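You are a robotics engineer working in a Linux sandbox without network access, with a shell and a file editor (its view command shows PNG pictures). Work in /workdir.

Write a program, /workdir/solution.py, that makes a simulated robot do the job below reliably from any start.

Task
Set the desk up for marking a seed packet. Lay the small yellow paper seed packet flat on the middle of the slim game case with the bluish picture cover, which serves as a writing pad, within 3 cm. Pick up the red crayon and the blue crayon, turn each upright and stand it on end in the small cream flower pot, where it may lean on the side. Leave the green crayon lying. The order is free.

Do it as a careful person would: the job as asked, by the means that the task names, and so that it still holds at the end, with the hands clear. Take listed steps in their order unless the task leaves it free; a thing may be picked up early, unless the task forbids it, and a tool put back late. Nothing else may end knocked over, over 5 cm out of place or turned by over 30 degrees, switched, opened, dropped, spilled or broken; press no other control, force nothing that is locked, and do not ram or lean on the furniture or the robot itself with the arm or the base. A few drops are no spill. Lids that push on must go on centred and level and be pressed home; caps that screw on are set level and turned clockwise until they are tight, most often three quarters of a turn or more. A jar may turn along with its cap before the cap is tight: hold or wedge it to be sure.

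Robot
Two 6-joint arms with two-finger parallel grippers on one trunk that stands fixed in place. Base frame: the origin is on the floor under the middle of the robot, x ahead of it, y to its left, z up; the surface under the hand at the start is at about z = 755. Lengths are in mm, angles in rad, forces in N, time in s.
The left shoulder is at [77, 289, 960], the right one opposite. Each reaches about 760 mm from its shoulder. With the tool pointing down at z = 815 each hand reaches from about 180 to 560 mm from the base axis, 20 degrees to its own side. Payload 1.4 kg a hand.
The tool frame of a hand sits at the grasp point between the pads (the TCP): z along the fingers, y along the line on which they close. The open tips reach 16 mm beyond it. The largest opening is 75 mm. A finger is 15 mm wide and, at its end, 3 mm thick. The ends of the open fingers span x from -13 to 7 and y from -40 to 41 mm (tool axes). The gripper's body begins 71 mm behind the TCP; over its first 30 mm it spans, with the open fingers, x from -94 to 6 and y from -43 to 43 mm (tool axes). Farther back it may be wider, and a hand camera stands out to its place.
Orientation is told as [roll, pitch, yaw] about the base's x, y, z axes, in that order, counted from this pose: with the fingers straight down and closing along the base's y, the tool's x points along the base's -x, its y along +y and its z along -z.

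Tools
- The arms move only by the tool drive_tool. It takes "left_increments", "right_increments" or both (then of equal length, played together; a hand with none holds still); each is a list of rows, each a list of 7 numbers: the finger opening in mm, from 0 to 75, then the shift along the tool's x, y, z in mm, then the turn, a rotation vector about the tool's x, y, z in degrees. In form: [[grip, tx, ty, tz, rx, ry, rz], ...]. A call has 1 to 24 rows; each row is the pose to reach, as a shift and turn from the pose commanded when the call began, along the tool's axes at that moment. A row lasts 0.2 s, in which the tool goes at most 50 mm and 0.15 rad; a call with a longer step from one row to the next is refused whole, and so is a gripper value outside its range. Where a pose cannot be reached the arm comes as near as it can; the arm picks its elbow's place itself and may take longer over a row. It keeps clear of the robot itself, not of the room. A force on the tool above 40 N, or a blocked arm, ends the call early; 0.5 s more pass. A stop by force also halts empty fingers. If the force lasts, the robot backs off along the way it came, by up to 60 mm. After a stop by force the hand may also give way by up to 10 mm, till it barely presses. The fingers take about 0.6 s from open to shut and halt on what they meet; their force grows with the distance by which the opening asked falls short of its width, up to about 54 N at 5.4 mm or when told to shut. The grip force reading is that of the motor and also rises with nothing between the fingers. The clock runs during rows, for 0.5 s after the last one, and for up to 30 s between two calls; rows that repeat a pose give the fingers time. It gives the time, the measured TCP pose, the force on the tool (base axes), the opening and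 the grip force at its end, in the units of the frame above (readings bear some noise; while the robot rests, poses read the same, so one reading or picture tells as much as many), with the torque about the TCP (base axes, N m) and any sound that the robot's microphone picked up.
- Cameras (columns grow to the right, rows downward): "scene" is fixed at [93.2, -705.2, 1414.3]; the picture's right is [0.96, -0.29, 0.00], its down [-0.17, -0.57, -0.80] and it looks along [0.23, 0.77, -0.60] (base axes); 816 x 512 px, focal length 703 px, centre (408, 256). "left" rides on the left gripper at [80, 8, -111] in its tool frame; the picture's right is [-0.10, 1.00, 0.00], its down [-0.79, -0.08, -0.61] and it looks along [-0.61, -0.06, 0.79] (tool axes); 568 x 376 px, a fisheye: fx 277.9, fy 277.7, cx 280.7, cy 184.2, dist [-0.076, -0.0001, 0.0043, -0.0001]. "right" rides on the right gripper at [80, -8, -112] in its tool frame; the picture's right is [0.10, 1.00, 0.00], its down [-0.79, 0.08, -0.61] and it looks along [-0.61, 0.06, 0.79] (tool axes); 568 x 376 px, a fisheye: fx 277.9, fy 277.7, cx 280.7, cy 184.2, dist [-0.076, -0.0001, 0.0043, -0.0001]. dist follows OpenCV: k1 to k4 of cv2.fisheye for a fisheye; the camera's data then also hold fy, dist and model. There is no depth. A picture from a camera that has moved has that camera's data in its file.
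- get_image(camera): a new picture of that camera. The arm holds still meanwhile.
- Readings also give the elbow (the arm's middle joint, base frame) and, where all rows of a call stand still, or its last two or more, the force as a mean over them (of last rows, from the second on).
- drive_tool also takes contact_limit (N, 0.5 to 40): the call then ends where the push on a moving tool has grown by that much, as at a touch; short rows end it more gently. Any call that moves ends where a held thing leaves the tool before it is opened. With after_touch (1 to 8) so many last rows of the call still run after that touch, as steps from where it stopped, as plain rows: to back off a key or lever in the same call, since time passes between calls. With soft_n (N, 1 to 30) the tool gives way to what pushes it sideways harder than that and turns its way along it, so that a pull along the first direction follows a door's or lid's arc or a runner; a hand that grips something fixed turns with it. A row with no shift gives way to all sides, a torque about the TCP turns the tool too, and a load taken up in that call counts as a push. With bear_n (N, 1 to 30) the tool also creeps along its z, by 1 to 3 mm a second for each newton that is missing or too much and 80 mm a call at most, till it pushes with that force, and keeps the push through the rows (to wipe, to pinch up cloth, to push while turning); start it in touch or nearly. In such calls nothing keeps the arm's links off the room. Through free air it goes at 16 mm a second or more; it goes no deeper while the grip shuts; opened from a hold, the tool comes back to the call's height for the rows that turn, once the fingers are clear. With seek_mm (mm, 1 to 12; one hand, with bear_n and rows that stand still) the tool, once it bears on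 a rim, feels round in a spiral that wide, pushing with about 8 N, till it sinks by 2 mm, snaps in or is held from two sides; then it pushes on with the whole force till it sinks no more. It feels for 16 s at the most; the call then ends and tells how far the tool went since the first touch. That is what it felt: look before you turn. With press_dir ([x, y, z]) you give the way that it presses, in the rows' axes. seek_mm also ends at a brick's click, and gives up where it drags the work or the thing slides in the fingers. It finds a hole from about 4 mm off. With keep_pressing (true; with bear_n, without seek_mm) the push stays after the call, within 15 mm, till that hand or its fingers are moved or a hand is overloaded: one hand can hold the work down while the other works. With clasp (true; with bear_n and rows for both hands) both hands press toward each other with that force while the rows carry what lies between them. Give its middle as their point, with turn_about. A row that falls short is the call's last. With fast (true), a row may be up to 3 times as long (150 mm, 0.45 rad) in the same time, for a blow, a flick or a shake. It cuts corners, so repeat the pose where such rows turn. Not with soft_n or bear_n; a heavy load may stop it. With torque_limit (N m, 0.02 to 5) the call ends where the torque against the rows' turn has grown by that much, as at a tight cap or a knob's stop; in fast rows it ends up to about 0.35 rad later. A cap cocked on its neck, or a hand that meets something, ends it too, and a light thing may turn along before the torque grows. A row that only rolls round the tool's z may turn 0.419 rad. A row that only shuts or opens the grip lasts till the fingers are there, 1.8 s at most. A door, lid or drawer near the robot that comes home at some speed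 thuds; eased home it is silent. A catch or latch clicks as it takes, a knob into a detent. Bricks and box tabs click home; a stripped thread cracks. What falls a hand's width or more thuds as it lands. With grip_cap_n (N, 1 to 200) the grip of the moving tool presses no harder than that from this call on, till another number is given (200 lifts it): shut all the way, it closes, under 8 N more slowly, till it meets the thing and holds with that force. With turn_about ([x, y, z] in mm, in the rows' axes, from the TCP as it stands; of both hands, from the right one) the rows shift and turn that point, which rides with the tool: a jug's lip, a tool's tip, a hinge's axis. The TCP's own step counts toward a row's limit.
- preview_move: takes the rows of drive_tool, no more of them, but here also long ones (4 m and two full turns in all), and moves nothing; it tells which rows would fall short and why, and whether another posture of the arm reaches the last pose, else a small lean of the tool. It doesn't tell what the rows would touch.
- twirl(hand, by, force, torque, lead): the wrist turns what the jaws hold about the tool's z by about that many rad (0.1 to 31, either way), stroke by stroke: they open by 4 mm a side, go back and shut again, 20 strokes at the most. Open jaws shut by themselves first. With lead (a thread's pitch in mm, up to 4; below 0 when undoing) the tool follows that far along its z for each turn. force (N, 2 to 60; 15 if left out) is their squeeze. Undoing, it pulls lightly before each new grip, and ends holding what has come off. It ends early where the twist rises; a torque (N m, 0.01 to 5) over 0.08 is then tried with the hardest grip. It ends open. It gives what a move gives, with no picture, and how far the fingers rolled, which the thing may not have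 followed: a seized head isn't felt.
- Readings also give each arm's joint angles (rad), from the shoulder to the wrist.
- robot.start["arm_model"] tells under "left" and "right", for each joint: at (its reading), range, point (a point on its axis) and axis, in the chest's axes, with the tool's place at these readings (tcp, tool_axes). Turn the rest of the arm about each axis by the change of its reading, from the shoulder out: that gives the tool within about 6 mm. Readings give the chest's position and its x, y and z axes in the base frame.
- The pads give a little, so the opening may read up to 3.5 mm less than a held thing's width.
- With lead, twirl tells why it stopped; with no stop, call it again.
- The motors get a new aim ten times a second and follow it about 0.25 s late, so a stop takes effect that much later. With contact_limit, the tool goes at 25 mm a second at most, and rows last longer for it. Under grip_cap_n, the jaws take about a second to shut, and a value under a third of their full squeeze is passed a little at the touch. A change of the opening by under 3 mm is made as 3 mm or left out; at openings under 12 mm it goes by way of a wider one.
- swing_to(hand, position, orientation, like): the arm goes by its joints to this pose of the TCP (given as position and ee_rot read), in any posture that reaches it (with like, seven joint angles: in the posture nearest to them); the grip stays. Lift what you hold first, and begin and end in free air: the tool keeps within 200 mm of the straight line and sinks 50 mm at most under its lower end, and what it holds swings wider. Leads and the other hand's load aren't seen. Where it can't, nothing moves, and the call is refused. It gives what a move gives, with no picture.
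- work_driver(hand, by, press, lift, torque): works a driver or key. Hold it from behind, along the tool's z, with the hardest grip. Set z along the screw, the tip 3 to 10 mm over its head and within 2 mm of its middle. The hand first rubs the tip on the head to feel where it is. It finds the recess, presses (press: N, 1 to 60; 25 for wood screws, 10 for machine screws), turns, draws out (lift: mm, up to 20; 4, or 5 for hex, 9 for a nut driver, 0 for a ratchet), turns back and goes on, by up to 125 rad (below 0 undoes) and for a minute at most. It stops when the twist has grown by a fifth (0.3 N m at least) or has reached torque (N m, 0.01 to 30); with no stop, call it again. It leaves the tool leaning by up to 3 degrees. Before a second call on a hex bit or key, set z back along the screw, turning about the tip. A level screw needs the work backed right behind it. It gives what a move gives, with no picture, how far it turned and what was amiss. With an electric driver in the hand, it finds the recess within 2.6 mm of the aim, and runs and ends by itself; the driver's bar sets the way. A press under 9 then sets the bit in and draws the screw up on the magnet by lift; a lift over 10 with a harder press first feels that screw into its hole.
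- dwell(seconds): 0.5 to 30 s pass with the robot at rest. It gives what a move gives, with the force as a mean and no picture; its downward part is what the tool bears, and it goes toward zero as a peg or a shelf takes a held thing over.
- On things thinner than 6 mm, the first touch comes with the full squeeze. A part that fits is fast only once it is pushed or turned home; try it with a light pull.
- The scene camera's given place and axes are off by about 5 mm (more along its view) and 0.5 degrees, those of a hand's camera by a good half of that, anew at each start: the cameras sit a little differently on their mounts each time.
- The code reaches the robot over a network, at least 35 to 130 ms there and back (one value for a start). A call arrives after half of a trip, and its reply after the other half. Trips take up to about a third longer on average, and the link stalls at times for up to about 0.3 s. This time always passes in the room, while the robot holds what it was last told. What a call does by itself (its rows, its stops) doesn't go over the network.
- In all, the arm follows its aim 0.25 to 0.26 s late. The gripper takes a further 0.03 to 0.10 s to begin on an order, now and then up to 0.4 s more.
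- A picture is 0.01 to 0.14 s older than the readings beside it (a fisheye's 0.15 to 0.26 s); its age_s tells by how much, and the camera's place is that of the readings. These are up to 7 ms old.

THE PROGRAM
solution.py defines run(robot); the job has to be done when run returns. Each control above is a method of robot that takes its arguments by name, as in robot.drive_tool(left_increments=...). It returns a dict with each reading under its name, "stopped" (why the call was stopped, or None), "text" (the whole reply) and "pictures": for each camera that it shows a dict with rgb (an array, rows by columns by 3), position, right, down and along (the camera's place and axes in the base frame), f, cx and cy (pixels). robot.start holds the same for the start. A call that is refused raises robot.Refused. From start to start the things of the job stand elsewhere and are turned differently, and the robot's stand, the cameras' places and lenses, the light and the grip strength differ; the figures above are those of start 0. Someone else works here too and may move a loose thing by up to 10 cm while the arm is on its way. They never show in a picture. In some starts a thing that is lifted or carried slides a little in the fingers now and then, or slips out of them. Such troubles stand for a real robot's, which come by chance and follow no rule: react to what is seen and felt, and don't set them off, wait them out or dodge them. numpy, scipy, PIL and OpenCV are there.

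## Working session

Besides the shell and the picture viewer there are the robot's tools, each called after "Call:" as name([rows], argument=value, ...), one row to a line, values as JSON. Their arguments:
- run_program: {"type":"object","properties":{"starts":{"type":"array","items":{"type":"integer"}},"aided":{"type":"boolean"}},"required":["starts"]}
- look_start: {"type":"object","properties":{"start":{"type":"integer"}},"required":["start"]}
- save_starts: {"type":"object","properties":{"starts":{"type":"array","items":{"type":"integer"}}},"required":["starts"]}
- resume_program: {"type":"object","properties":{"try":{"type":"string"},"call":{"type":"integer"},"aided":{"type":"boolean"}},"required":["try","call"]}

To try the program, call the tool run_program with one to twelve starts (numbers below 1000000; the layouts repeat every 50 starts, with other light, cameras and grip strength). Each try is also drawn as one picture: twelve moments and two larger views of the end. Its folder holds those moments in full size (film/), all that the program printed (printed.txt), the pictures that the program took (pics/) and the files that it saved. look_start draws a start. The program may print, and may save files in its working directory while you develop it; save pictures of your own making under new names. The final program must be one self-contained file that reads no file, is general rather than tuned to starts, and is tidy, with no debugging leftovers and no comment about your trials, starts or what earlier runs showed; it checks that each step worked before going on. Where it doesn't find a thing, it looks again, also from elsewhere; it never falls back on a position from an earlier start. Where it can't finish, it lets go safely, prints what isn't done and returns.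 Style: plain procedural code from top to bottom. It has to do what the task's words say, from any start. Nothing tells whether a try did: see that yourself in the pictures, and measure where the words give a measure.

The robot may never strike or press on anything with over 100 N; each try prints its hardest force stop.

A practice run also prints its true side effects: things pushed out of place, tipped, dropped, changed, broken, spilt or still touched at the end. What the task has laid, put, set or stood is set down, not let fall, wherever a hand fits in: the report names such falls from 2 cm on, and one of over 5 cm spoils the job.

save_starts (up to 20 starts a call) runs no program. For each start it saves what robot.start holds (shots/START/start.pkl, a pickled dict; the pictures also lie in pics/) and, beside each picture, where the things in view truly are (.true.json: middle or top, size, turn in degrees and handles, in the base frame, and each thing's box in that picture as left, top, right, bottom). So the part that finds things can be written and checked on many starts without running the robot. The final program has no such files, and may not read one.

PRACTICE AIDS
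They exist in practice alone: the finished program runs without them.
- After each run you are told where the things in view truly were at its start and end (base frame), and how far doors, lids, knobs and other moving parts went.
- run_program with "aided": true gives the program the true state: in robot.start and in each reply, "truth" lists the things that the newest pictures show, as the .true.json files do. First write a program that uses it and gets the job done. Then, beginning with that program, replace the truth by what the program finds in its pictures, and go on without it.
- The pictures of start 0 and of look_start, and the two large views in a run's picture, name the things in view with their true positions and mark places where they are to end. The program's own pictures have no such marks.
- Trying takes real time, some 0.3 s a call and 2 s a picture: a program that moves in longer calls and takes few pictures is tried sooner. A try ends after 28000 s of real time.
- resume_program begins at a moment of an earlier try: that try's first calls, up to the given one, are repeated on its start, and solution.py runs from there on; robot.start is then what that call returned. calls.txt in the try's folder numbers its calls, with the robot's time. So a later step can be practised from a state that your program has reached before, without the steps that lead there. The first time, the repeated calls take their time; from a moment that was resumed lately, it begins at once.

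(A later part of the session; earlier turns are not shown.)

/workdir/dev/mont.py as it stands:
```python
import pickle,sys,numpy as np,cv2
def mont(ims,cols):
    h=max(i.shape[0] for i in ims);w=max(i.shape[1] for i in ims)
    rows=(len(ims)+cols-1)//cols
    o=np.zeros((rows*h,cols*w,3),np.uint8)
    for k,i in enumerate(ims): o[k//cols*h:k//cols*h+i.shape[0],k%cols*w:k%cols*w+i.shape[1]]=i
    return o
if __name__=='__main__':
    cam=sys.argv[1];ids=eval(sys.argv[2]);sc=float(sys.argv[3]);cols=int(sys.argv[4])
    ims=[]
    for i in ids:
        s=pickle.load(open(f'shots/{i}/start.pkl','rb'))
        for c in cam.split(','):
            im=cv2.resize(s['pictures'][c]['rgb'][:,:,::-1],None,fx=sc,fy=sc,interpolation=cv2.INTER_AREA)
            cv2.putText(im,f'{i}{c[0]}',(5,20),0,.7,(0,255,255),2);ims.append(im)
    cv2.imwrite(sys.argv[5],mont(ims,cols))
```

View /workdir/runs/007_start0/film.png

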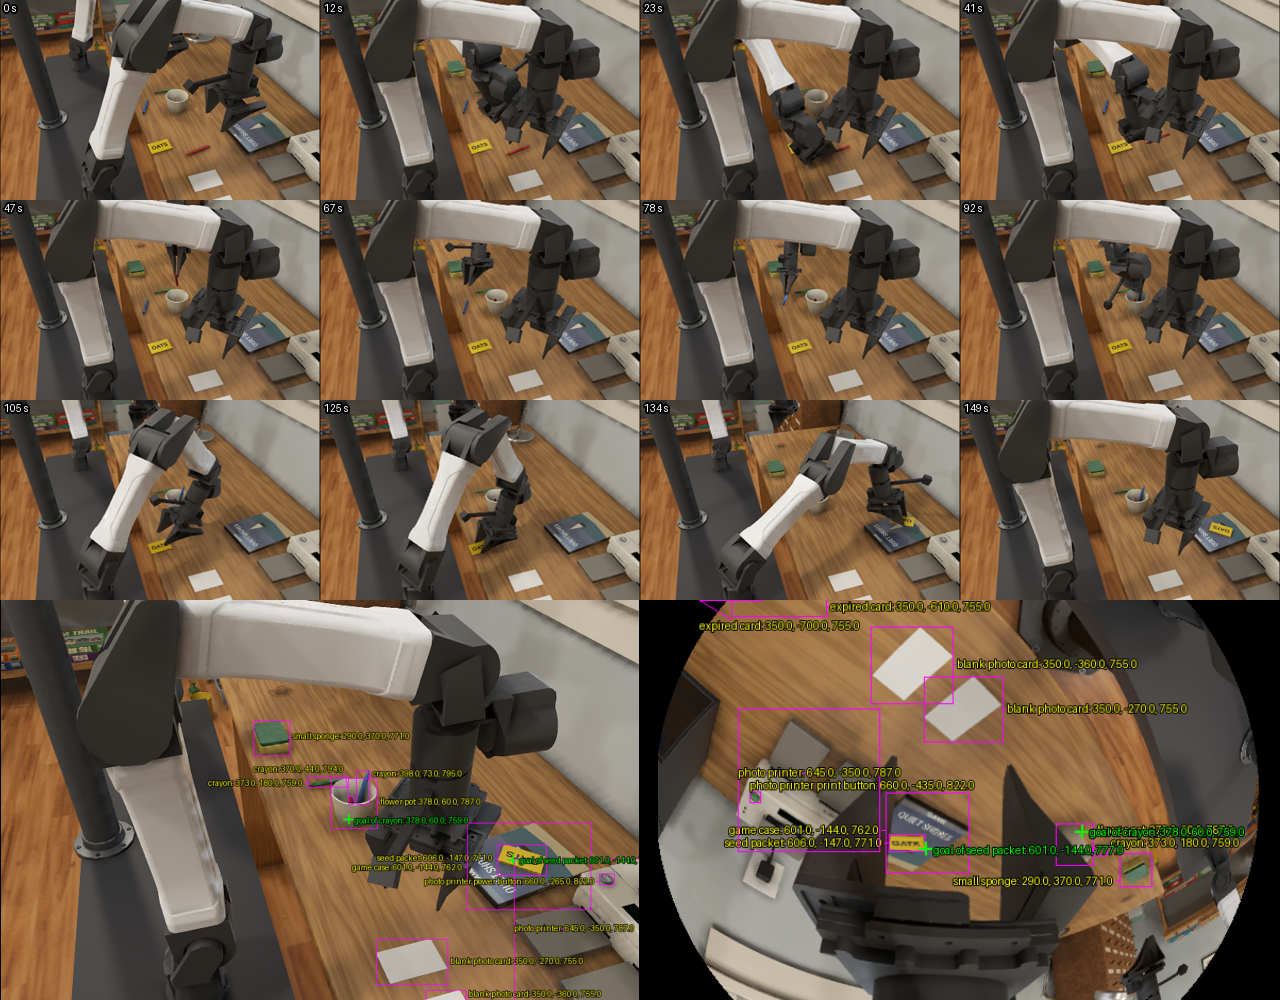

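```bash
cd /workdir && python3 - <<'E'
import pickle
L=pickle.load(open('runs/007_start0/log.pkl','rb'))
for i in (6,8,11,16,17,18,31):
    n,k,r=L[i]
    print(i,n,{a:b for a,b in k.items() if 'incr' not in a}); print(r['text'][:1100]); print()
E
for s in 1 2; do cut -c1-170 runs/007_start$s/printed.txt | grep -v TRUTH | grep -E "DEV|SHORT|touch_down|set_grip|in hand"; echo; done
```

```text
6 drive_tool {}
time: 11.7
left_position: [371.2, -136.4, 921.6]
left_ee_rot: [0.031, 0.426, -2.878]
left_contact_force: [-2.5, 6.6, -0.8]
left_torque: [-0.04, 0.07, 0.02]
left_opening: 22.3
left_gripper_force: 0.1
left_joint angles: [1.152, 1.025, 0.0, 0.661, 1.353, 1.984, -1.756]
left_elbow: [159.9, 76.0, 1097.1]
left hand out of reach, approached as far as the arm can: row 21 (row 21: the arm would meet the other arm; short by 27.0 mm and 0.087 rad)
right_position: [299.1, -340.2, 984.0]
right_ee_rot: [-0.003, -0.087, 0.625]
right_contact_force: [3.1, 0.5, 1.8]
right_torque: [-0.08, -0.05, -0.08]
right_opening: 75.0
right_gripper_force: 0.2
right_joint angles: [-0.086, -0.052, 0.0, 1.85, 1.276, 1.517, -0.707]
right_elbow: [65.9, -301.0, 1224.1]
left joints allow a turn about the tool's z of: [0.175, 0.0]
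chest position: [0.2, -0.0, 960.0]
chest axes: [[1.0, 0.0, 0.0], [0.0, 1.0, 0.0], [0.0, 0.0, 1.0]]

8 drive_tool {}
time: 13.4
left_position: [371.0, -136.5, 921.8]
left_ee_rot: [0.031, 0.426, -2.878]
left_contact_force: [-1.9, 7.6, -0.1]
left_torque: [-0.04, 0.08, 0.01]
left_opening: 22.3
left_gripper_force: 0.1
left_joint angles: [1.152, 1.025, 0.0, 0.661, 1.353, 1.984, -1.756]
left_elbow: [159.9, 76.0, 1097.1]
left hand out of reach, approached as far as the arm can: row 1 (row 1: the arm would meet the other arm; short by 30.0 mm and 0.035 rad)
right_position: [299.1, -340.2, 984.0]
right_ee_rot: [-0.003, -0.087, 0.625]
right_contact_force: [2.9, 0.7, 0.2]
right_torque: [-0.03, -0.01, -0.04]
right_opening: 75.0
right_gripper_force: 0.0
right_joint angles: [-0.086, -0.052, 0.0, 1.85, 1.276, 1.517, -0.707]
right_elbow: [66.1, -300.0, 1224.0]
left joints allow a turn about the tool's z of: [0.175, 0.0]
chest position: [0.2, -0.0, 960.0]
chest axes: [[1.0, 0.0, 0.0], [0.0, 1.0, 0.0], [0.0, 0.0, 1.0]]

11 drive_tool {}
time: 17.7
left_position: [347.5, -163.6, 807.2]
left_ee_rot: [0.138, 0.471, -2.967]
left_contact_force: [2.4, -6.9, -1.5]
left_torque: [0.02, 0.06, 0.05]
left_opening: 22.3
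left_gripper_force: 0.0
left_joint angles: [1.215, 0.997, 0.0, 1.213, 0.693, 2.002, -1.838]
left_elbow: [144.0, 73.9, 1102.9]
right_position: [299.1, -340.1, 984.0]
right_ee_rot: [-0.003, -0.087, 0.625]
right_contact_force: [3.0, 1.1, 1.2]
right_torque: [-0.06, -0.01, -0.06]
right_opening: 75.0
right_gripper_force: 0.0
right_joint angles: [-0.086, -0.052, 0.0, 1.85, 1.276, 1.517, -0.707]
right_elbow: [66.1, -300.0, 1224.0]
left joints allow a turn about the tool's z of: [0.175, -1.222]
chest position: [0.2, -0.0, 960.0]
chest axes: [[1.0, 0.0, 0.0], [0.0, 1.0, 0.0], [0.0, 0.0, 1.0]]

16 drive_tool {'contact_limit': 6}
time: 21.9
left_position: [347.6, -166.7, 782.8]
left_ee_rot: [0.171, 0.478, -2.951]
left_contact_force: [1.4, -0.1, 0.0]
left_torque: [-0.08, 0.0, -0.02]
left_opening: 22.3
left_gripper_force: 0.1
left_joint angles: [1.218, 1.033, 0.0, 1.255, 0.583, 2.004, -1.834]
left_elbow: [144.9, 68.0, 1095.0]
right_position: [299.4, -340.1, 983.9]
right_ee_rot: [-0.005, -0.087, 0.625]
right_contact_force: [0.5, -0.5, 0.5]
right_torque: [-0.01, 0.02, 0.0]
right_opening: 75.0
right_gripper_force: 0.1
right_joint angles: [-0.084, -0.052, 0.0, 1.85, 1.276, 1.518, -0.707]
right_elbow: [66.1, -300.0, 1224.0]
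left joints allow a turn about the tool's z of: [0.175, -4.014]
chest position: [0.2, -0.0, 960.0]
chest axes: [[1.0, 0.0, 0.0], [0.0, 1.0, 0.0], [0.0, 0.0, 1.0]]
stopped in row 3 (left hand): the force on the tool changed by as much as was asked; the commanded pose now lies on the row's line, as far along as the tool got

17 drive_tool {'contact_limit': 6}
time: 23.0
left_position: [347.4, -166.7, 782.6]
left_ee_rot: [0.171, 0.478, -2.951]
left_contact_force: [-1.9, 4.8, 0.6]
left_torque: [-0.03, 0.01, -0.02]
left_opening: 22.3
left_gripper_force: 0.1
left_joint angles: [1.218, 1.035, 0.0, 1.255, 0.585, 2.004, -1.834]
left_elbow: [144.9, 68.0, 1095.0]
right_position: [299.4, -340.0, 983.9]
right_ee_rot: [-0.005, -0.087, 0.625]
right_contact_force: [-0.2, -0.1, -0.3]
right_torque: [-0.04, 0.02, -0.03]
right_opening: 75.0
right_gripper_force: 0.0
right_joint angles: [-0.084, -0.052, 0.0, 1.85, 1.276, 1.518, -0.707]
right_elbow: [66.1, -300.0, 1224.0]
left joints allow a turn about the tool's z of: [0.175, -4.014]
chest position: [0.2, -0.0, 960.0]
chest axes: [[1.0, 0.0, 0.0], [0.0, 1.0, 0.0], [0.0, 0.0, 1.0]]
stopped in row 2 (left hand): the force on the tool changed by as much as was asked; the commanded pose now lies on the row's line, as far along as the tool got

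18 drive_tool {'grip_cap_n': 22}
time: 25.0
left_position: [348.4, -167.6, 784.8]
left_ee_rot: [0.174, 0.484, -2.948]
left_contact_force: [-1.2, 2.2, 0.5]
left_mean force: [-0.79, 2.18, 0.4]
left_torque: [0.0, -0.06, 0.0]
left_opening: 0.0
left_gripper_force: 25.5
left_joint angles: [1.218, 1.033, 0.0, 1.248, 0.588, 2.009, -1.834]
left_elbow: [144.9, 68.0, 1095.0]
right_position: [299.4, -340.0, 983.9]
right_ee_rot: [-0.005, -0.087, 0.625]
right_contact_force: [-0.6, 0.2, 0.6]
right_mean force: [-0.44, 0.34, -0.06]
right_torque: [-0.03, 0.02, 0.02]
right_opening: 75.0
right_gripper_force: 0.1
right_joint angles: [-0.084, -0.052, 0.0, 1.85, 1.276, 1.518, -0.707]
right_elbow: [66.1, -300.0, 1224.0]
left joints allow a turn about the tool's z of: [0.175, -4.014]
chest position: [0.2, -0.0, 960.0]
chest axes: [[1.0, 0.0, 0.0], [0.0, 1.0, 0.0], [0.0, 0.0, 1.0]]

31 drive_tool {}
time: 39.5
left_position: [354.3, -162.4, 826.6]
left_ee_rot: [0.054, 0.141, -3.025]
left_contact_force: [0.9, 0.7, -1.7]
left_torque: [-0.02, -0.02, -0.03]
left_opening: 7.0
left_gripper_force: 44.0
left_joint angles: [1.114, 1.1, 0.0, 0.794, 1.147, 1.686, -1.92]
left_elbow: [173.2, 71.1, 1080.1]
left hand out of reach, approached as far as the arm can: row 1 (row 1: the arm would meet the other arm; short by 25.0 mm and 0.0 rad)
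right_position: [299.4, -340.0, 983.9]
right_ee_rot: [-0.005, -0.087, 0.625]
right_contact_force: [-0.2, 0.1, 0.1]
right_torque: [-0.02, 0.02, 0.02]
right_opening: 75.0
right_gripper_force: 0.1
right_joint angles: [-0.084, -0.052, 0.0, 1.85, 1.276, 1.518, -0.707]
right_elbow: [66.1, -300.0, 1224.0]
left joints allow a turn about the tool's z of: [0.0, 0.0]
chest position: [0.2, -0.0, 960.0]
chest axes: [[1.0, 0.0, 0.0], [0.0, 1.0, 0.0], [0.0, 0.0, 1.0]]

DEV plan red ('left', np.False_) (np.float64(5.972811697234226), np.float64(3.3992928118690258))
#11 t16 l touch_down<pick_up n7 [259.  -42.3 769. ] h-86 t0 l-10.0 o21.8 g0.1 F[-0.2, -0.4, 3.1]   
DEV touch above -4.2 aside 0.5
#12 t17 l set_grip<pick_up n2 [260.  -42.5 768. ] h-86 t0 l-9.8 o7.5 g21.9 F[-1.2, 2.0, 2.7]   
      in hand cover 0.76 share 1.00 strain 1.8 [ 1.5 -1.   5.6] [-0.2 -1.3 -0.9]
#19 t26 l touch_down<lay_down<lay_aside n7 [304.3  48.4 768. ] h-119 t1 l-10.2 o7.5 g22.4 F[-3.7, 3.4, 1.7] STOP stopped in row 7 (left hand): the force on the tool chang
DEV lay above 0.6
#20 t27 l set_grip<lay_down<lay_aside n2 [301.6  50.7 769.4] h-119 t1 l-11.2 o21.6 g0.1 F[-2.7, 1.6, 1.1]   
DEV plan red ('left', np.True_) (np.float64(0.24080037711815824), np.float64(inf))
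#29 t42 l touch_down<pick_up n6 [325.8  89.6 767.8] h61 t-20 l-0.3 o21.6 g0.1 F[0.0, 1.3, 3.7]   
DEV touch above -4.0 aside -1.4
#30 t43 l set_grip<pick_up n2 [323.7  89.4 768.1] h61 t-20 l-0.2 o7.5 g25.1 F[-1.7, 1.3, 3.6]   
      in hand cover 0.62 share 0.99 strain 0.9 [-2.3  0.   3.1] [-0.1 -0.3  0.2]
      in hand cover 0.61 share 0.99 strain 0.3 [0.3 0.2 0.9] [-0.  -0.1 -0.1]
      in hand cover 0.62 share 0.97 strain 0.2 [ 0.2  0.  -0.5] [ 0.   0.9 -0.1]
#42 t58 l touch_down<stand_in_pot n5 [628.6  -8.1 825.9] h-30 t52 l-0.1 o7.5 g25.8 F[3.7, -0.8, -0.9] STOP stopped in row 2 (left hand): the force on the tool changed by 
DEV pot above 3.7
#43 t59 l set_grip<stand_in_pot n2 [628.   -7.6 825.2] h-30 t52 l-0.0 o18.5 g0.0 F[-0.4, 1.2, -1.3]   
DEV plan blue ('left', np.True_) (np.float64(0.9119621856692831), np.float64(inf))
#53 t72 l touch_down<pick_up n6 [419.8 151.9 777.4] h32 t-21 l-4.4 o21.4 g0.2 F[2.5, 0.1, -0.4] STOP stopped in row 2 (left hand): the force on the tool changed by as muc
#54 t73 l touch_down<pick_up n5 [421.7 151.5 776.4] h32 t-21 l-4.8 o21.4 g0.0 F[1.8, 0.0, -0.5] STOP stopped in row 3 (left hand): the force on the tool changed by as muc
#55 t75 l touch_down<pick_up n5 [424.4 151.3 774.7] h31 t-20 l-5.0 o21.4 g0.1 F[2.9, 0.1, -0.4] STOP stopped in row 5 (left hand): the force on the tool changed by as muc
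DEV touch above 1.8 aside -0.4
#56 t77 l set_grip<pick_up n2 [420.4 152.6 773.1] h31 t-20 l-4.4 o7.2 g42.1 F[-1.4, -0.2, -0.6]   
      in hand cover 0.59 share 1.00 strain 0.5 [-2.1  0.7 -0.6] [ 0.1 -0.5 -0.1]
      in hand cover 0.59 share 1.00 strain 0.8 [ 0.3 -0.9 -1.1] [ 0.1 -3.6  0. ]
      in hand cover 0.59 share 1.00 strain 0.2 [-0.2  0.   0.5] [ 0.   0.8 -0.1]
#68 t91 l touch_down<stand_in_pot n5 [623.6  10.2 829.2] h8 t50 l-7.3 o7.2 g42.7 F[0.3, -0.3, -0.2] STOP stopped in row 2 (left hand): the force on the tool changed by as
#69 t92 l touch_down<stand_in_pot n5 [623.9  10.  829.5] h8 t50 l-7.4 o7.2 g42.5 F[0.2, -0.6, -0.4] STOP stopped in row 3 (left hand): the force on the tool changed by as
#70 t93 l touch_down<stand_in_pot n5 [623.6  10.3 827.8] h8 t50 l-7.3 o7.2 g42.5 F[-8.3, 5.4, 0.1] STOP stopped in row 5 (left hand): the force on the tool changed by as 
DEV pot above 6.0
#71 t95 l set_grip<stand_in_pot n2 [622.9  10.7 827.2] h8 t50 l-7.1 o18.2 g0.1 F[-3.3, 0.8, -0.4]   
DEV plan packet ('right', np.True_) (np.float64(0.36249894775703234), np.float64(inf))
#82 t111 r touch_down<pick_up n7 [315.9 -76.  772. ] h79 t25 l0.0 o58.0 g0.1 F[2.1, 0.8, -1.9] STOP stopped in row 7 (right hand): the force on the tool changed by as muc
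DEV touch above -0.4 aside 1.8
#83 t114 r set_grip<pick_up n2 [316.1 -76.3 772. ] h79 t25 l-0.0 o44.5 g6.4 F[-0.3, 0.4, -0.3]   
      in hand cover 0.66 share 0.39 strain 0.9 [0. 0. 0.] [ 0. -0.  0.]
      in hand cover 0.78 share 0.51 strain 0.7 [0. 0. 0.] [ 0. -0.  0.]
      in hand cover 0.76 share 0.46 strain 0.8 [0. 0. 0.] [ 0. -0.  0.]
#93 t124 r touch_down<lay_down n7 [ 570.  -126.9  788.9] h30 t24 l0.4 o44.5 g6.8 F[-0.3, -1.1, 0.1] STOP stopped in row 4 (right hand): the force on the tool changed by a
#94 t124 r touch_down<lay_down n5 [ 569.5 -126.2  789.3] h30 t24 l0.3 o44.5 g5.9 F[-3.6, -1.2, -0.1] STOP stopped in row 2 (right hand): the force on the tool changed by 
#95 t125 r touch_down<lay_down n5 [ 570.7 -126.6  790. ] h30 t25 l0.4 o44.5 g6.4 F[-0.5, -0.8, 0.4] STOP stopped in row 2 (right hand): the force on the tool changed by a
DEV lay above 3.6
#96 t126 r set_grip<lay_down n2 [ 570.9 -125.4  788.8] h30 t25 l0.3 o57.5 g0.0 F[4.0, 1.4, -0.3]   

DEV plan red ('left', np.True_) (np.float64(0.4019034009943983), np.float64(inf))
#11 t15 l touch_down<pick_up n7 [214.8  32.3 773.6] h-77 t-20 l-4.8 o22.1 g0.1 F[-0.6, -0.9, 0.5] STOP stopped in row 7 (left hand): the force on the tool changed by as m
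DEV touch above 0.7 aside 0.3
#12 t17 l set_grip<pick_up n2 [214.7  32.4 774.2] h-77 t-20 l-4.8 o7.7 g19.0 F[-0.1, 2.2, 0.7]   
      in hand cover 0.59 share 1.00 strain 0.6 [ 0.8 -0.8 -1.3] [ 0.1 -1.1 -0.2]
      in hand cover 0.57 share 1.00 strain 0.4 [-0.1  0.4  1. ] [-0.1 -0.3  0.2]
      in hand cover 0.58 share 1.00 strain 0.3 [-0.6  0.2  0.4] [-0.1 -0.5  0.4]
#24 t32 l touch_down<stand_in_pot n5 [549.1 146.9 822.1] h-65 t50 l-1.3 o7.7 g19.5 F[1.5, 0.3, -0.1] STOP stopped in row 5 (left hand): the force on the tool changed by a
DEV pot above 0.3
#25 t34 l set_grip<stand_in_pot n2 [549.1 146.9 822.1] h-65 t50 l-1.3 o17.6 g0.0 F[3.5, -0.5, -0.5]   
DEV plan blue ('left', np.True_) (np.float64(0.462541893183654), np.float64(inf))
#35 t51 l touch_down<pick_up n6 [291.5  32.3 773. ] h-42 t-16 l0.1 o21.6 g0.0 F[-1.4, 2.1, 0.2] STOP stopped in row 5 (left hand): the force on the tool changed by as muc
DEV touch above 1.3 aside -0.3
#36 t53 l set_grip<pick_up n2 [291.2  30.8 772.1] h-42 t-15 l-0.3 o7.5 g25.8 F[1.7, -2.0, -0.4]   
      in hand cover 0.59 share 1.00 strain 0.5 [ 0.6 -0.3 -1.7] [ 0.  -0.5 -0.2]
      in hand cover 0.60 share 1.00 strain 0.3 [-0.1 -0.1  0.8] [-0.   0.2  0. ]
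      in hand cover 0.58 share 0.98 strain 0.7 [-0.1 -0.2 -2.3] [ 0.1 -2.2 -0.1]
#48 t69 l touch_down<stand_in_pot n5 [550.  163.9 818.7] h45 t48 l-0.3 o7.5 g25.4 F[-4.4, 2.5, 3.4]   
DEV pot above -2.5
#49 t70 l set_grip<stand_in_pot n2 [550.5 164.2 818.1] h45 t48 l-0.5 o18.6 g0.0 F[-0.3, -0.8, 1.8]   
DEV plan packet ('right', np.True_) (np.float64(0.0), np.float64(inf))
#60 t93 r touch_down<pick_up n6 [ 294.9 -134.4  767.4] h-48 t-0 l0.1 o57.9 g0.1 F[1.5, 0.9, 0.6] STOP stopped in row 6 (right hand): the force on the tool changed by as m
DEV touch above -3.6 aside 0.5
#61 t95 r set_grip<pick_up n2 [ 293.9 -135.   767.4] h-48 t-0 l-0.1 o44.6 g7.7 F[2.6, 0.7, 0.4]   
      in hand cover 0.58 share 0.57 strain 1.4 [0. 0. 0.] [0. 0. 0.]
      in hand cover 0.56 share 0.60 strain 1.4 [0. 0. 0.] [0. 0. 0.]
      in hand cover 0.52 share 0.59 strain 1.3 [0. 0. 0.] [0. 0. 0.]
#71 t106 r touch_down<lay_down n8 [467.3 -69.4 788.4] h-60 t0 l-1.1 o44.6 g8.4 F[-4.2, -2.7, -0.6] STOP stopped in row 3 (right hand): the force on the tool changed by as
#72 t107 r touch_down<lay_down n5 [470.4 -68.1 789.3] h-60 t0 l-0.4 o44.6 g8.0 F[1.5, 0.6, 0.6] STOP stopped in row 3 (right hand): the force on the tool changed by as mu
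#73 t108 r touch_down<lay_down n5 [470.  -68.3 789.3] h-60 t0 l-0.5 o44.6 g7.9 F[-1.9, -0.4, -0.3] STOP stopped in row 3 (right hand): the force on the tool changed by as
DEV lay above 4.2
#74 t110 r set_grip<lay_down n2 [470.6 -67.3 789.4] h-60 t-0 l-0.3 o57.8 g0.1 F[0.8, 0.9, 0.0]   
```

```bash
cd /workdir && sed -n 1,32p runs/007_start0/calls.txt | cut -c1-150; cp solution.py /tmp/sol_v1.py; cat > solution.py <<'E'
import numpy as np
from scipy.spatial.transform import Rotation
DOWN = np.diag([-1.0, 1.0, -1.0])
def run(robot):
    r = robot.start
    side = 'left' if r['left_position'][2] < r['right_position'][2] else 'right'
    def show(tag, r):
        print(tag, r['time'], r[side + '_position'], r[side + '_ee_rot'], r[side + '_contact_force'], r[side+'_opening'], r['stopped'], '|', r['text'].split('chest axes')[1].split('\n', 1)[1:])
    show('start', r)
    R = Rotation.from_euler('xyz', r[side + '_ee_rot']).as_matrix() @ DOWN
    d = R.T @ [0, 0, -1.0]
    g = round(r[side + '_opening']) if r[side + '_gripper_force'] < 3 else 0
    def go(tag, rows, **k):
        r = robot.drive_tool(**{side + '_increments': rows}, **k); show(tag, r); return r
    for rep in range(2):
        for f, n in ((2, 4), (2, 4), (2, 4), (2, 8), (5, 8)):
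            go(f'bear{f} n{n}', [[g, 0, 0, 0, 0, 0, 0]] * n, bear_n=f, press_dir=d.tolist())
        go('still', [[g, 0, 0, 0, 0, 0, 0]] * 2)
        go('up', [[g, *(-d * k * 8), 0, 0, 0] for k in range(1, 5)])
        go('down', [[g, *(d * k * 6), 0, 0, 0] for k in range(1, 3)])
    for i in range(7):
        go('step', [[g, *(d * k * 2.5), 0, 0, 0] for k in range(1, 3)])
E
```

```text
1 3.3 s drive_tool
2 5.6 s drive_tool
3 5.7 s get_image
4 6.0 s get_image
5 6.2 s get_image
6 11.7 s drive_tool
7 12.5 s drive_tool
8 13.4 s drive_tool
9 14.7 s drive_tool
10 15.6 s drive_tool
11 17.7 s drive_tool
12 17.8 s get_image
13 18.7 s drive_tool
14 19.7 s drive_tool
15 20.7 s drive_tool
16 21.9 s drive_tool
17 23.0 s drive_tool
18 25.0 s drive_tool
19 26.2 s drive_tool
20 27.8 s drive_tool
21 27.9 s get_image
22 30.1 s drive_tool
23 30.2 s get_image
24 31.8 s drive_tool
25 32.8 s drive_tool
26 33.6 s drive_tool
27 34.8 s drive_tool
28 36.6 s drive_tool
29 38.2 s drive_tool
30 38.3 s get_image
31 39.5 s drive_tool
32 40.4 s drive_tool
```

Call:
resume_program(try="007_start0", call=15)

```text
start 0: the program ran to its end; ended at 52 s after 23 calls; force stops 0; side effects: none; picture: runs/008_start0/film.png
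truly, at the start (base frame, mm): seed packet middle [262.0, -109.0, 757.0], turned 5.0 degrees; game case middle [601.0, -144.0, 762.0], turned 7.0 degrees; crayon middle [377.0, -161.0, 759.0], turned -171.0 degrees; old pot top [378.0, 60.0, 759.0], turned -45.0 degrees; crayon middle [268.0, 101.0, 759.0], turned 65.0 degrees; flower pot middle [378.0, 60.0, 787.0], turned -45.0 degrees; blank photo card middle [350.0, -270.0, 755.0], turned -90.0 degrees; crayon middle [373.0, 180.0, 759.0], turned 180.0 degrees; blank photo card middle [350.0, -360.0, 755.0], turned -90.0 degrees; photo printer power button middle [660.0, -265.0, 822.0], slid to -0.0 (shut 0.0, open 2.0); small sponge middle [290.0, 370.0, 771.0]; photo printer middle [645.0, -350.0, 787.0], turned -90.0 degrees; photo printer print button middle [660.0, -435.0, 822.0], slid to -0.0 (shut 0.0, open 2.0); printer ribbon lid middle [724.0, -350.0, 831.0], turned to -0.0 degrees (shut 0.0, open 100.0); used ribbon cartridge middle [722.0, -350.0, 810.0], turned -90.0 degrees; expired card middle [350.0, -610.0, 755.0], turned -90.0 degrees
truly, at the end (base frame, mm): seed packet middle [262.0, -109.0, 757.0], turned 5.0 degrees; game case middle [601.0, -144.0, 762.0], turned 7.0 degrees; crayon middle [377.0, -161.0, 759.0], turned -171.0 degrees; old pot top [378.0, 60.0, 759.0], turned -45.0 degrees; crayon middle [268.0, 101.0, 759.0], turned 65.0 degrees; blank photo card middle [350.0, -270.0, 755.0], turned -90.0 degrees; blank photo card middle [350.0, -360.0, 755.0], turned -90.0 degrees; flower pot middle [378.0, 60.0, 787.0], turned -45.0 degrees; photo printer power button middle [660.0, -265.0, 822.0], slid to -0.0 (shut 0.0, open 2.0); crayon middle [373.0, 180.0, 759.0], turned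 180.0 degrees; expired card middle [350.0, -610.0, 755.0], turned -90.0 degrees; photo printer middle [645.0, -350.0, 787.0], turned -90.0 degrees; photo printer print button middle [660.0, -435.0, 822.0], slid to -0.0 (shut 0.0, open 2.0); used ribbon cartridge middle [722.0, -350.0, 810.0], turned -90.0 degrees; printer ribbon lid middle [724.0, -350.0, 831.0], turned to -0.0 degrees (shut 0.0, open 100.0); expired card middle [350.0, -700.0, 755.0], turned -82.0 degrees
truly, parts that move: photo printer power button slides from 0 (shut) to 2 (open) mm: -0 at the start, -0 to -0 on the way, -0 at the end; photo printer print button slides from 0 (shut) to 2 (open) mm: -0 at the start, -0 to -0 on the way, -0 at the end; printer ribbon lid turns from 0 (shut) to 100 (open) degrees: -0 at the start, -0 to -0 on the way, -0 at the end
start 20.7 [347.5, -167.8, 787.4] [0.18, 0.48, -2.948] [0.0, 0.6, 2.1] 22.3 None | []
bear2 n4 22.1 [347.2, -167.6, 778.3] [0.178, 0.48, -2.948] [1.2, -0.8, 1.5] 22.3 None | []
bear2 n4 23.5 [347.5, -167.1, 777.8] [0.176, 0.489, -2.948] [-1.4, 2.9, 4.3] 22.3 None | []
bear2 n4 24.9 [348.2, -166.9, 777.6] [0.174, 0.503, -2.948] [-1.9, 2.2, 4.5] 22.4 None | []
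bear2 n8 27.1 [348.3, -166.8, 777.4] [0.173, 0.505, -2.948] [-2.0, 3.1, 5.5] 22.4 None | []
bear5 n8 29.4 [348.2, -166.5, 777.0] [0.171, 0.516, -2.948] [-4.1, 3.5, 7.0] 22.4 None | []
still 30.4 [348.2, -166.5, 777.0] [0.171, 0.516, -2.948] [-2.9, 5.0, 7.7] 22.4 None | []
up 31.8 [347.2, -165.0, 778.8] [0.159, 0.506, -2.957] [0.2, -3.4, -2.9] 22.2 None | []
down 32.8 [345.6, -164.7, 777.6] [0.154, 0.501, -2.96] [-2.2, 5.7, 2.7] 22.3 None | []
bear2 n4 34.2 [345.7, -164.7, 777.4] [0.155, 0.501, -2.958] [-1.8, 3.1, 4.4] 22.4 None | []
bear2 n4 35.6 [345.8, -164.6, 777.2] [0.155, 0.501, -2.958] [-2.4, 2.7, 6.3] 22.4 None | []
bear2 n4 37.0 [345.8, -164.6, 777.2] [0.155, 0.501, -2.958] [-2.6, 3.2, 5.5] 22.4 None | []
bear2 n8 39.2 [345.8, -164.6, 777.1] [0.155, 0.503, -2.958] [-3.2, 3.8, 6.7] 22.4 None | []
bear5 n8 41.4 [345.8, -164.6, 776.7] [0.153, 0.513, -2.96] [-4.1, 5.3, 7.4] 22.4 None | []
still 42.4 [345.8, -164.6, 776.7] [0.153, 0.513, -2.96] [-4.0, 5.6, 6.9] 22.4 None | []
up 43.8 [344.7, -164.2, 778.6] [0.148, 0.499, -2.964] [1.2, -5.2, -2.4] 22.3 None | []
down 44.8 [344.9, -166.7, 778.3] [0.162, 0.499, -2.958] [-1.1, 1.7, 1.4] 22.3 None | []
step 45.8 [345.0, -167.9, 778.0] [0.169, 0.499, -2.955] [-2.0, 1.7, 4.3] 22.3 None | []
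step 46.8 [344.9, -168.0, 777.8] [0.169, 0.499, -2.955] [-2.7, 4.4, 3.9] 22.3 None | []
step 47.8 [344.9, -168.0, 777.6] [0.169, 0.499, -2.955] [-3.4, 3.3, 6.1] 22.4 None | []
step 48.8 [344.8, -168.0, 776.8] [0.168, 0.511, -2.957] [-4.6, 6.3, 7.1] 22.4 None | []
step 49.8 [344.5, -168.3, 776.4] [0.164, 0.524, -2.959] [-5.0, 7.9, 8.3] 22.4 None | []
step 50.8 [344.2, -168.3, 775.7] [0.161, 0.538, -2.958] [-6.5, 7.7, 10.6] 22.6 None | []
step 51.8 [344.1, -168.3, 775.5] [0.159, 0.541, -2.958] [-5.9, 8.1, 12.0] 22.6 None | []
```

```bash
cd /workdir && cat dev/show.py; python3 dev/show.py 007_start0 "[0,3,4,5,13,27]" 2
```

```text
import sys,pickle,cv2,glob;sys.path.insert(0,'/workdir/dev')
from mont import mont
d=glob.glob('/workdir/runs/'+sys.argv[1])[0];I=pickle.load(open(d+'/ims.pkl','rb'));ids=eval(sys.argv[2]) if len(sys.argv)>2 else range(len(I))
cols=int(sys.argv[3]) if len(sys.argv)>3 else 3;w=min(568,1800//cols) if cols>2 else 852
cv2.imwrite('/tmp/a.png',mont([cv2.resize(cv2.imdecode(I[i],1),(w,w*376//568),interpolation=cv2.INTER_AREA) for i in ids if i<len(I)],cols))
```

View /tmp/a.png

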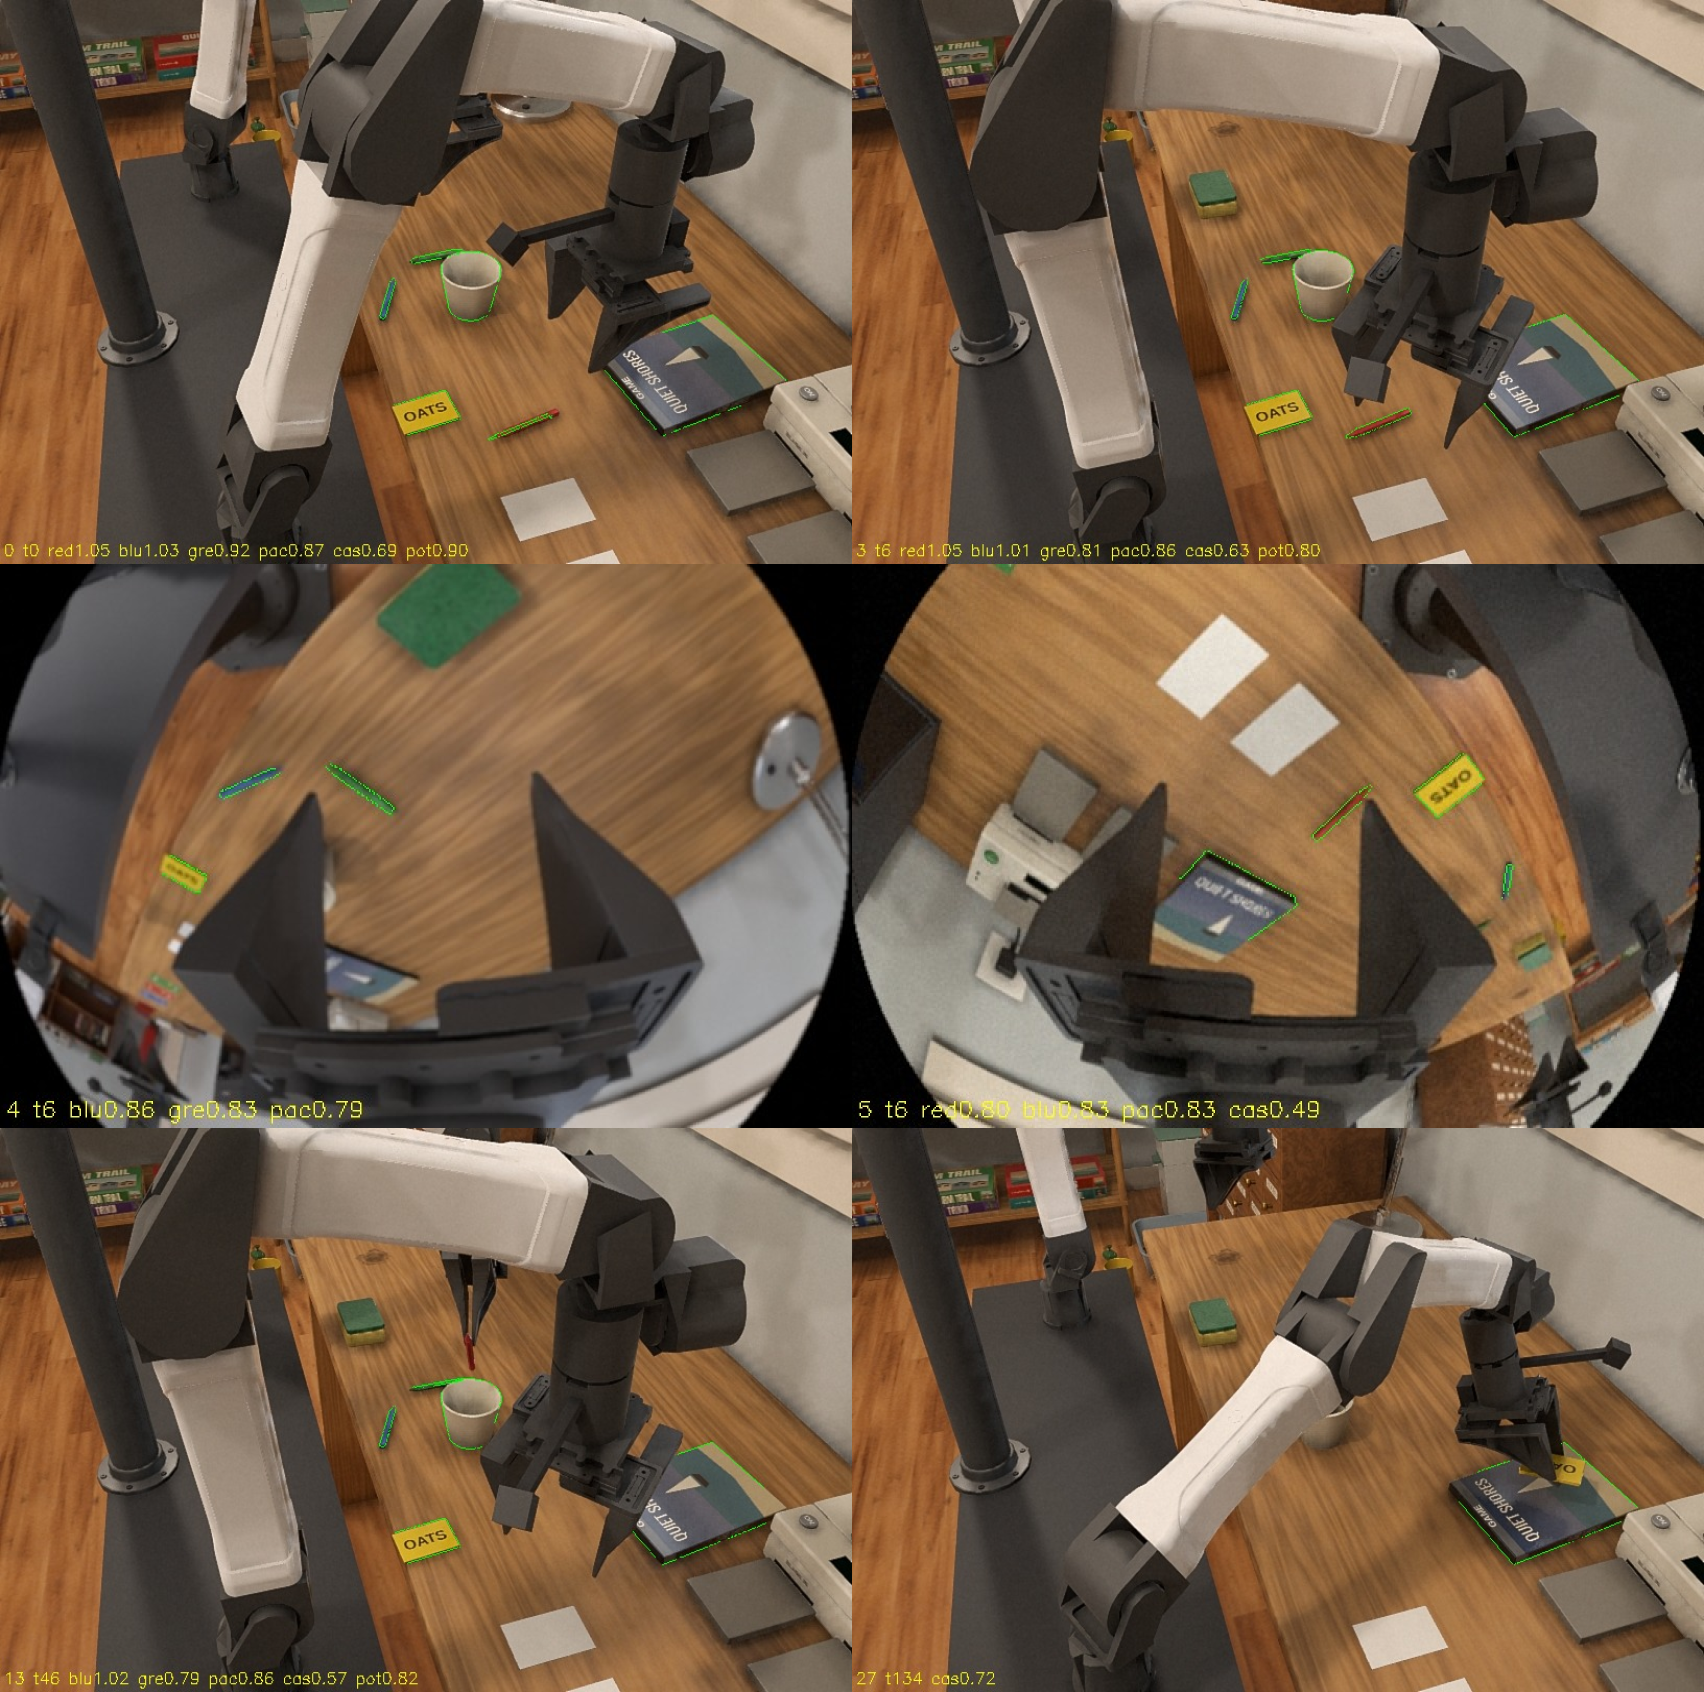

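```bash
cd /workdir && python3 dev/show.py 007_start0 "[24,25,26,28,29,30]" 2; cp /tmp/a.png /tmp/b.png; python3 - <<'E'
import sys;sys.path.insert(0,'dev')
import cv2,pickle,numpy as np
from mont import mont
ims=[];
for s in (1,4,9,13,17,21,25,29,33):
    st=pickle.load(open(f'shots/{s}/start.pkl','rb'))
    ims.append(cv2.resize(st['pictures']['scene']['rgb'][:,:,::-1],(544,341)))
cv2.imwrite('/tmp/a.png',mont(ims,3))
print(st['arm_model']['right']['range'], st['arm_model']['left']['range'])
E
```

```text
[[-2.58309, 3.01942], [-1.53589, 2.05949], [0.0, 0.0], [0.03491, 3.05433], [-1.53589, 1.53589], [0.03491, 3.10669], [-2.05949, 2.05949]] [[-2.58309, 3.01942], [-1.53589, 2.05949], [0.0, 0.0], [0.03491, 3.05433], [-1.53589, 1.53589], [0.03491, 3.10669], [-2.05949, 2.05949]]
```

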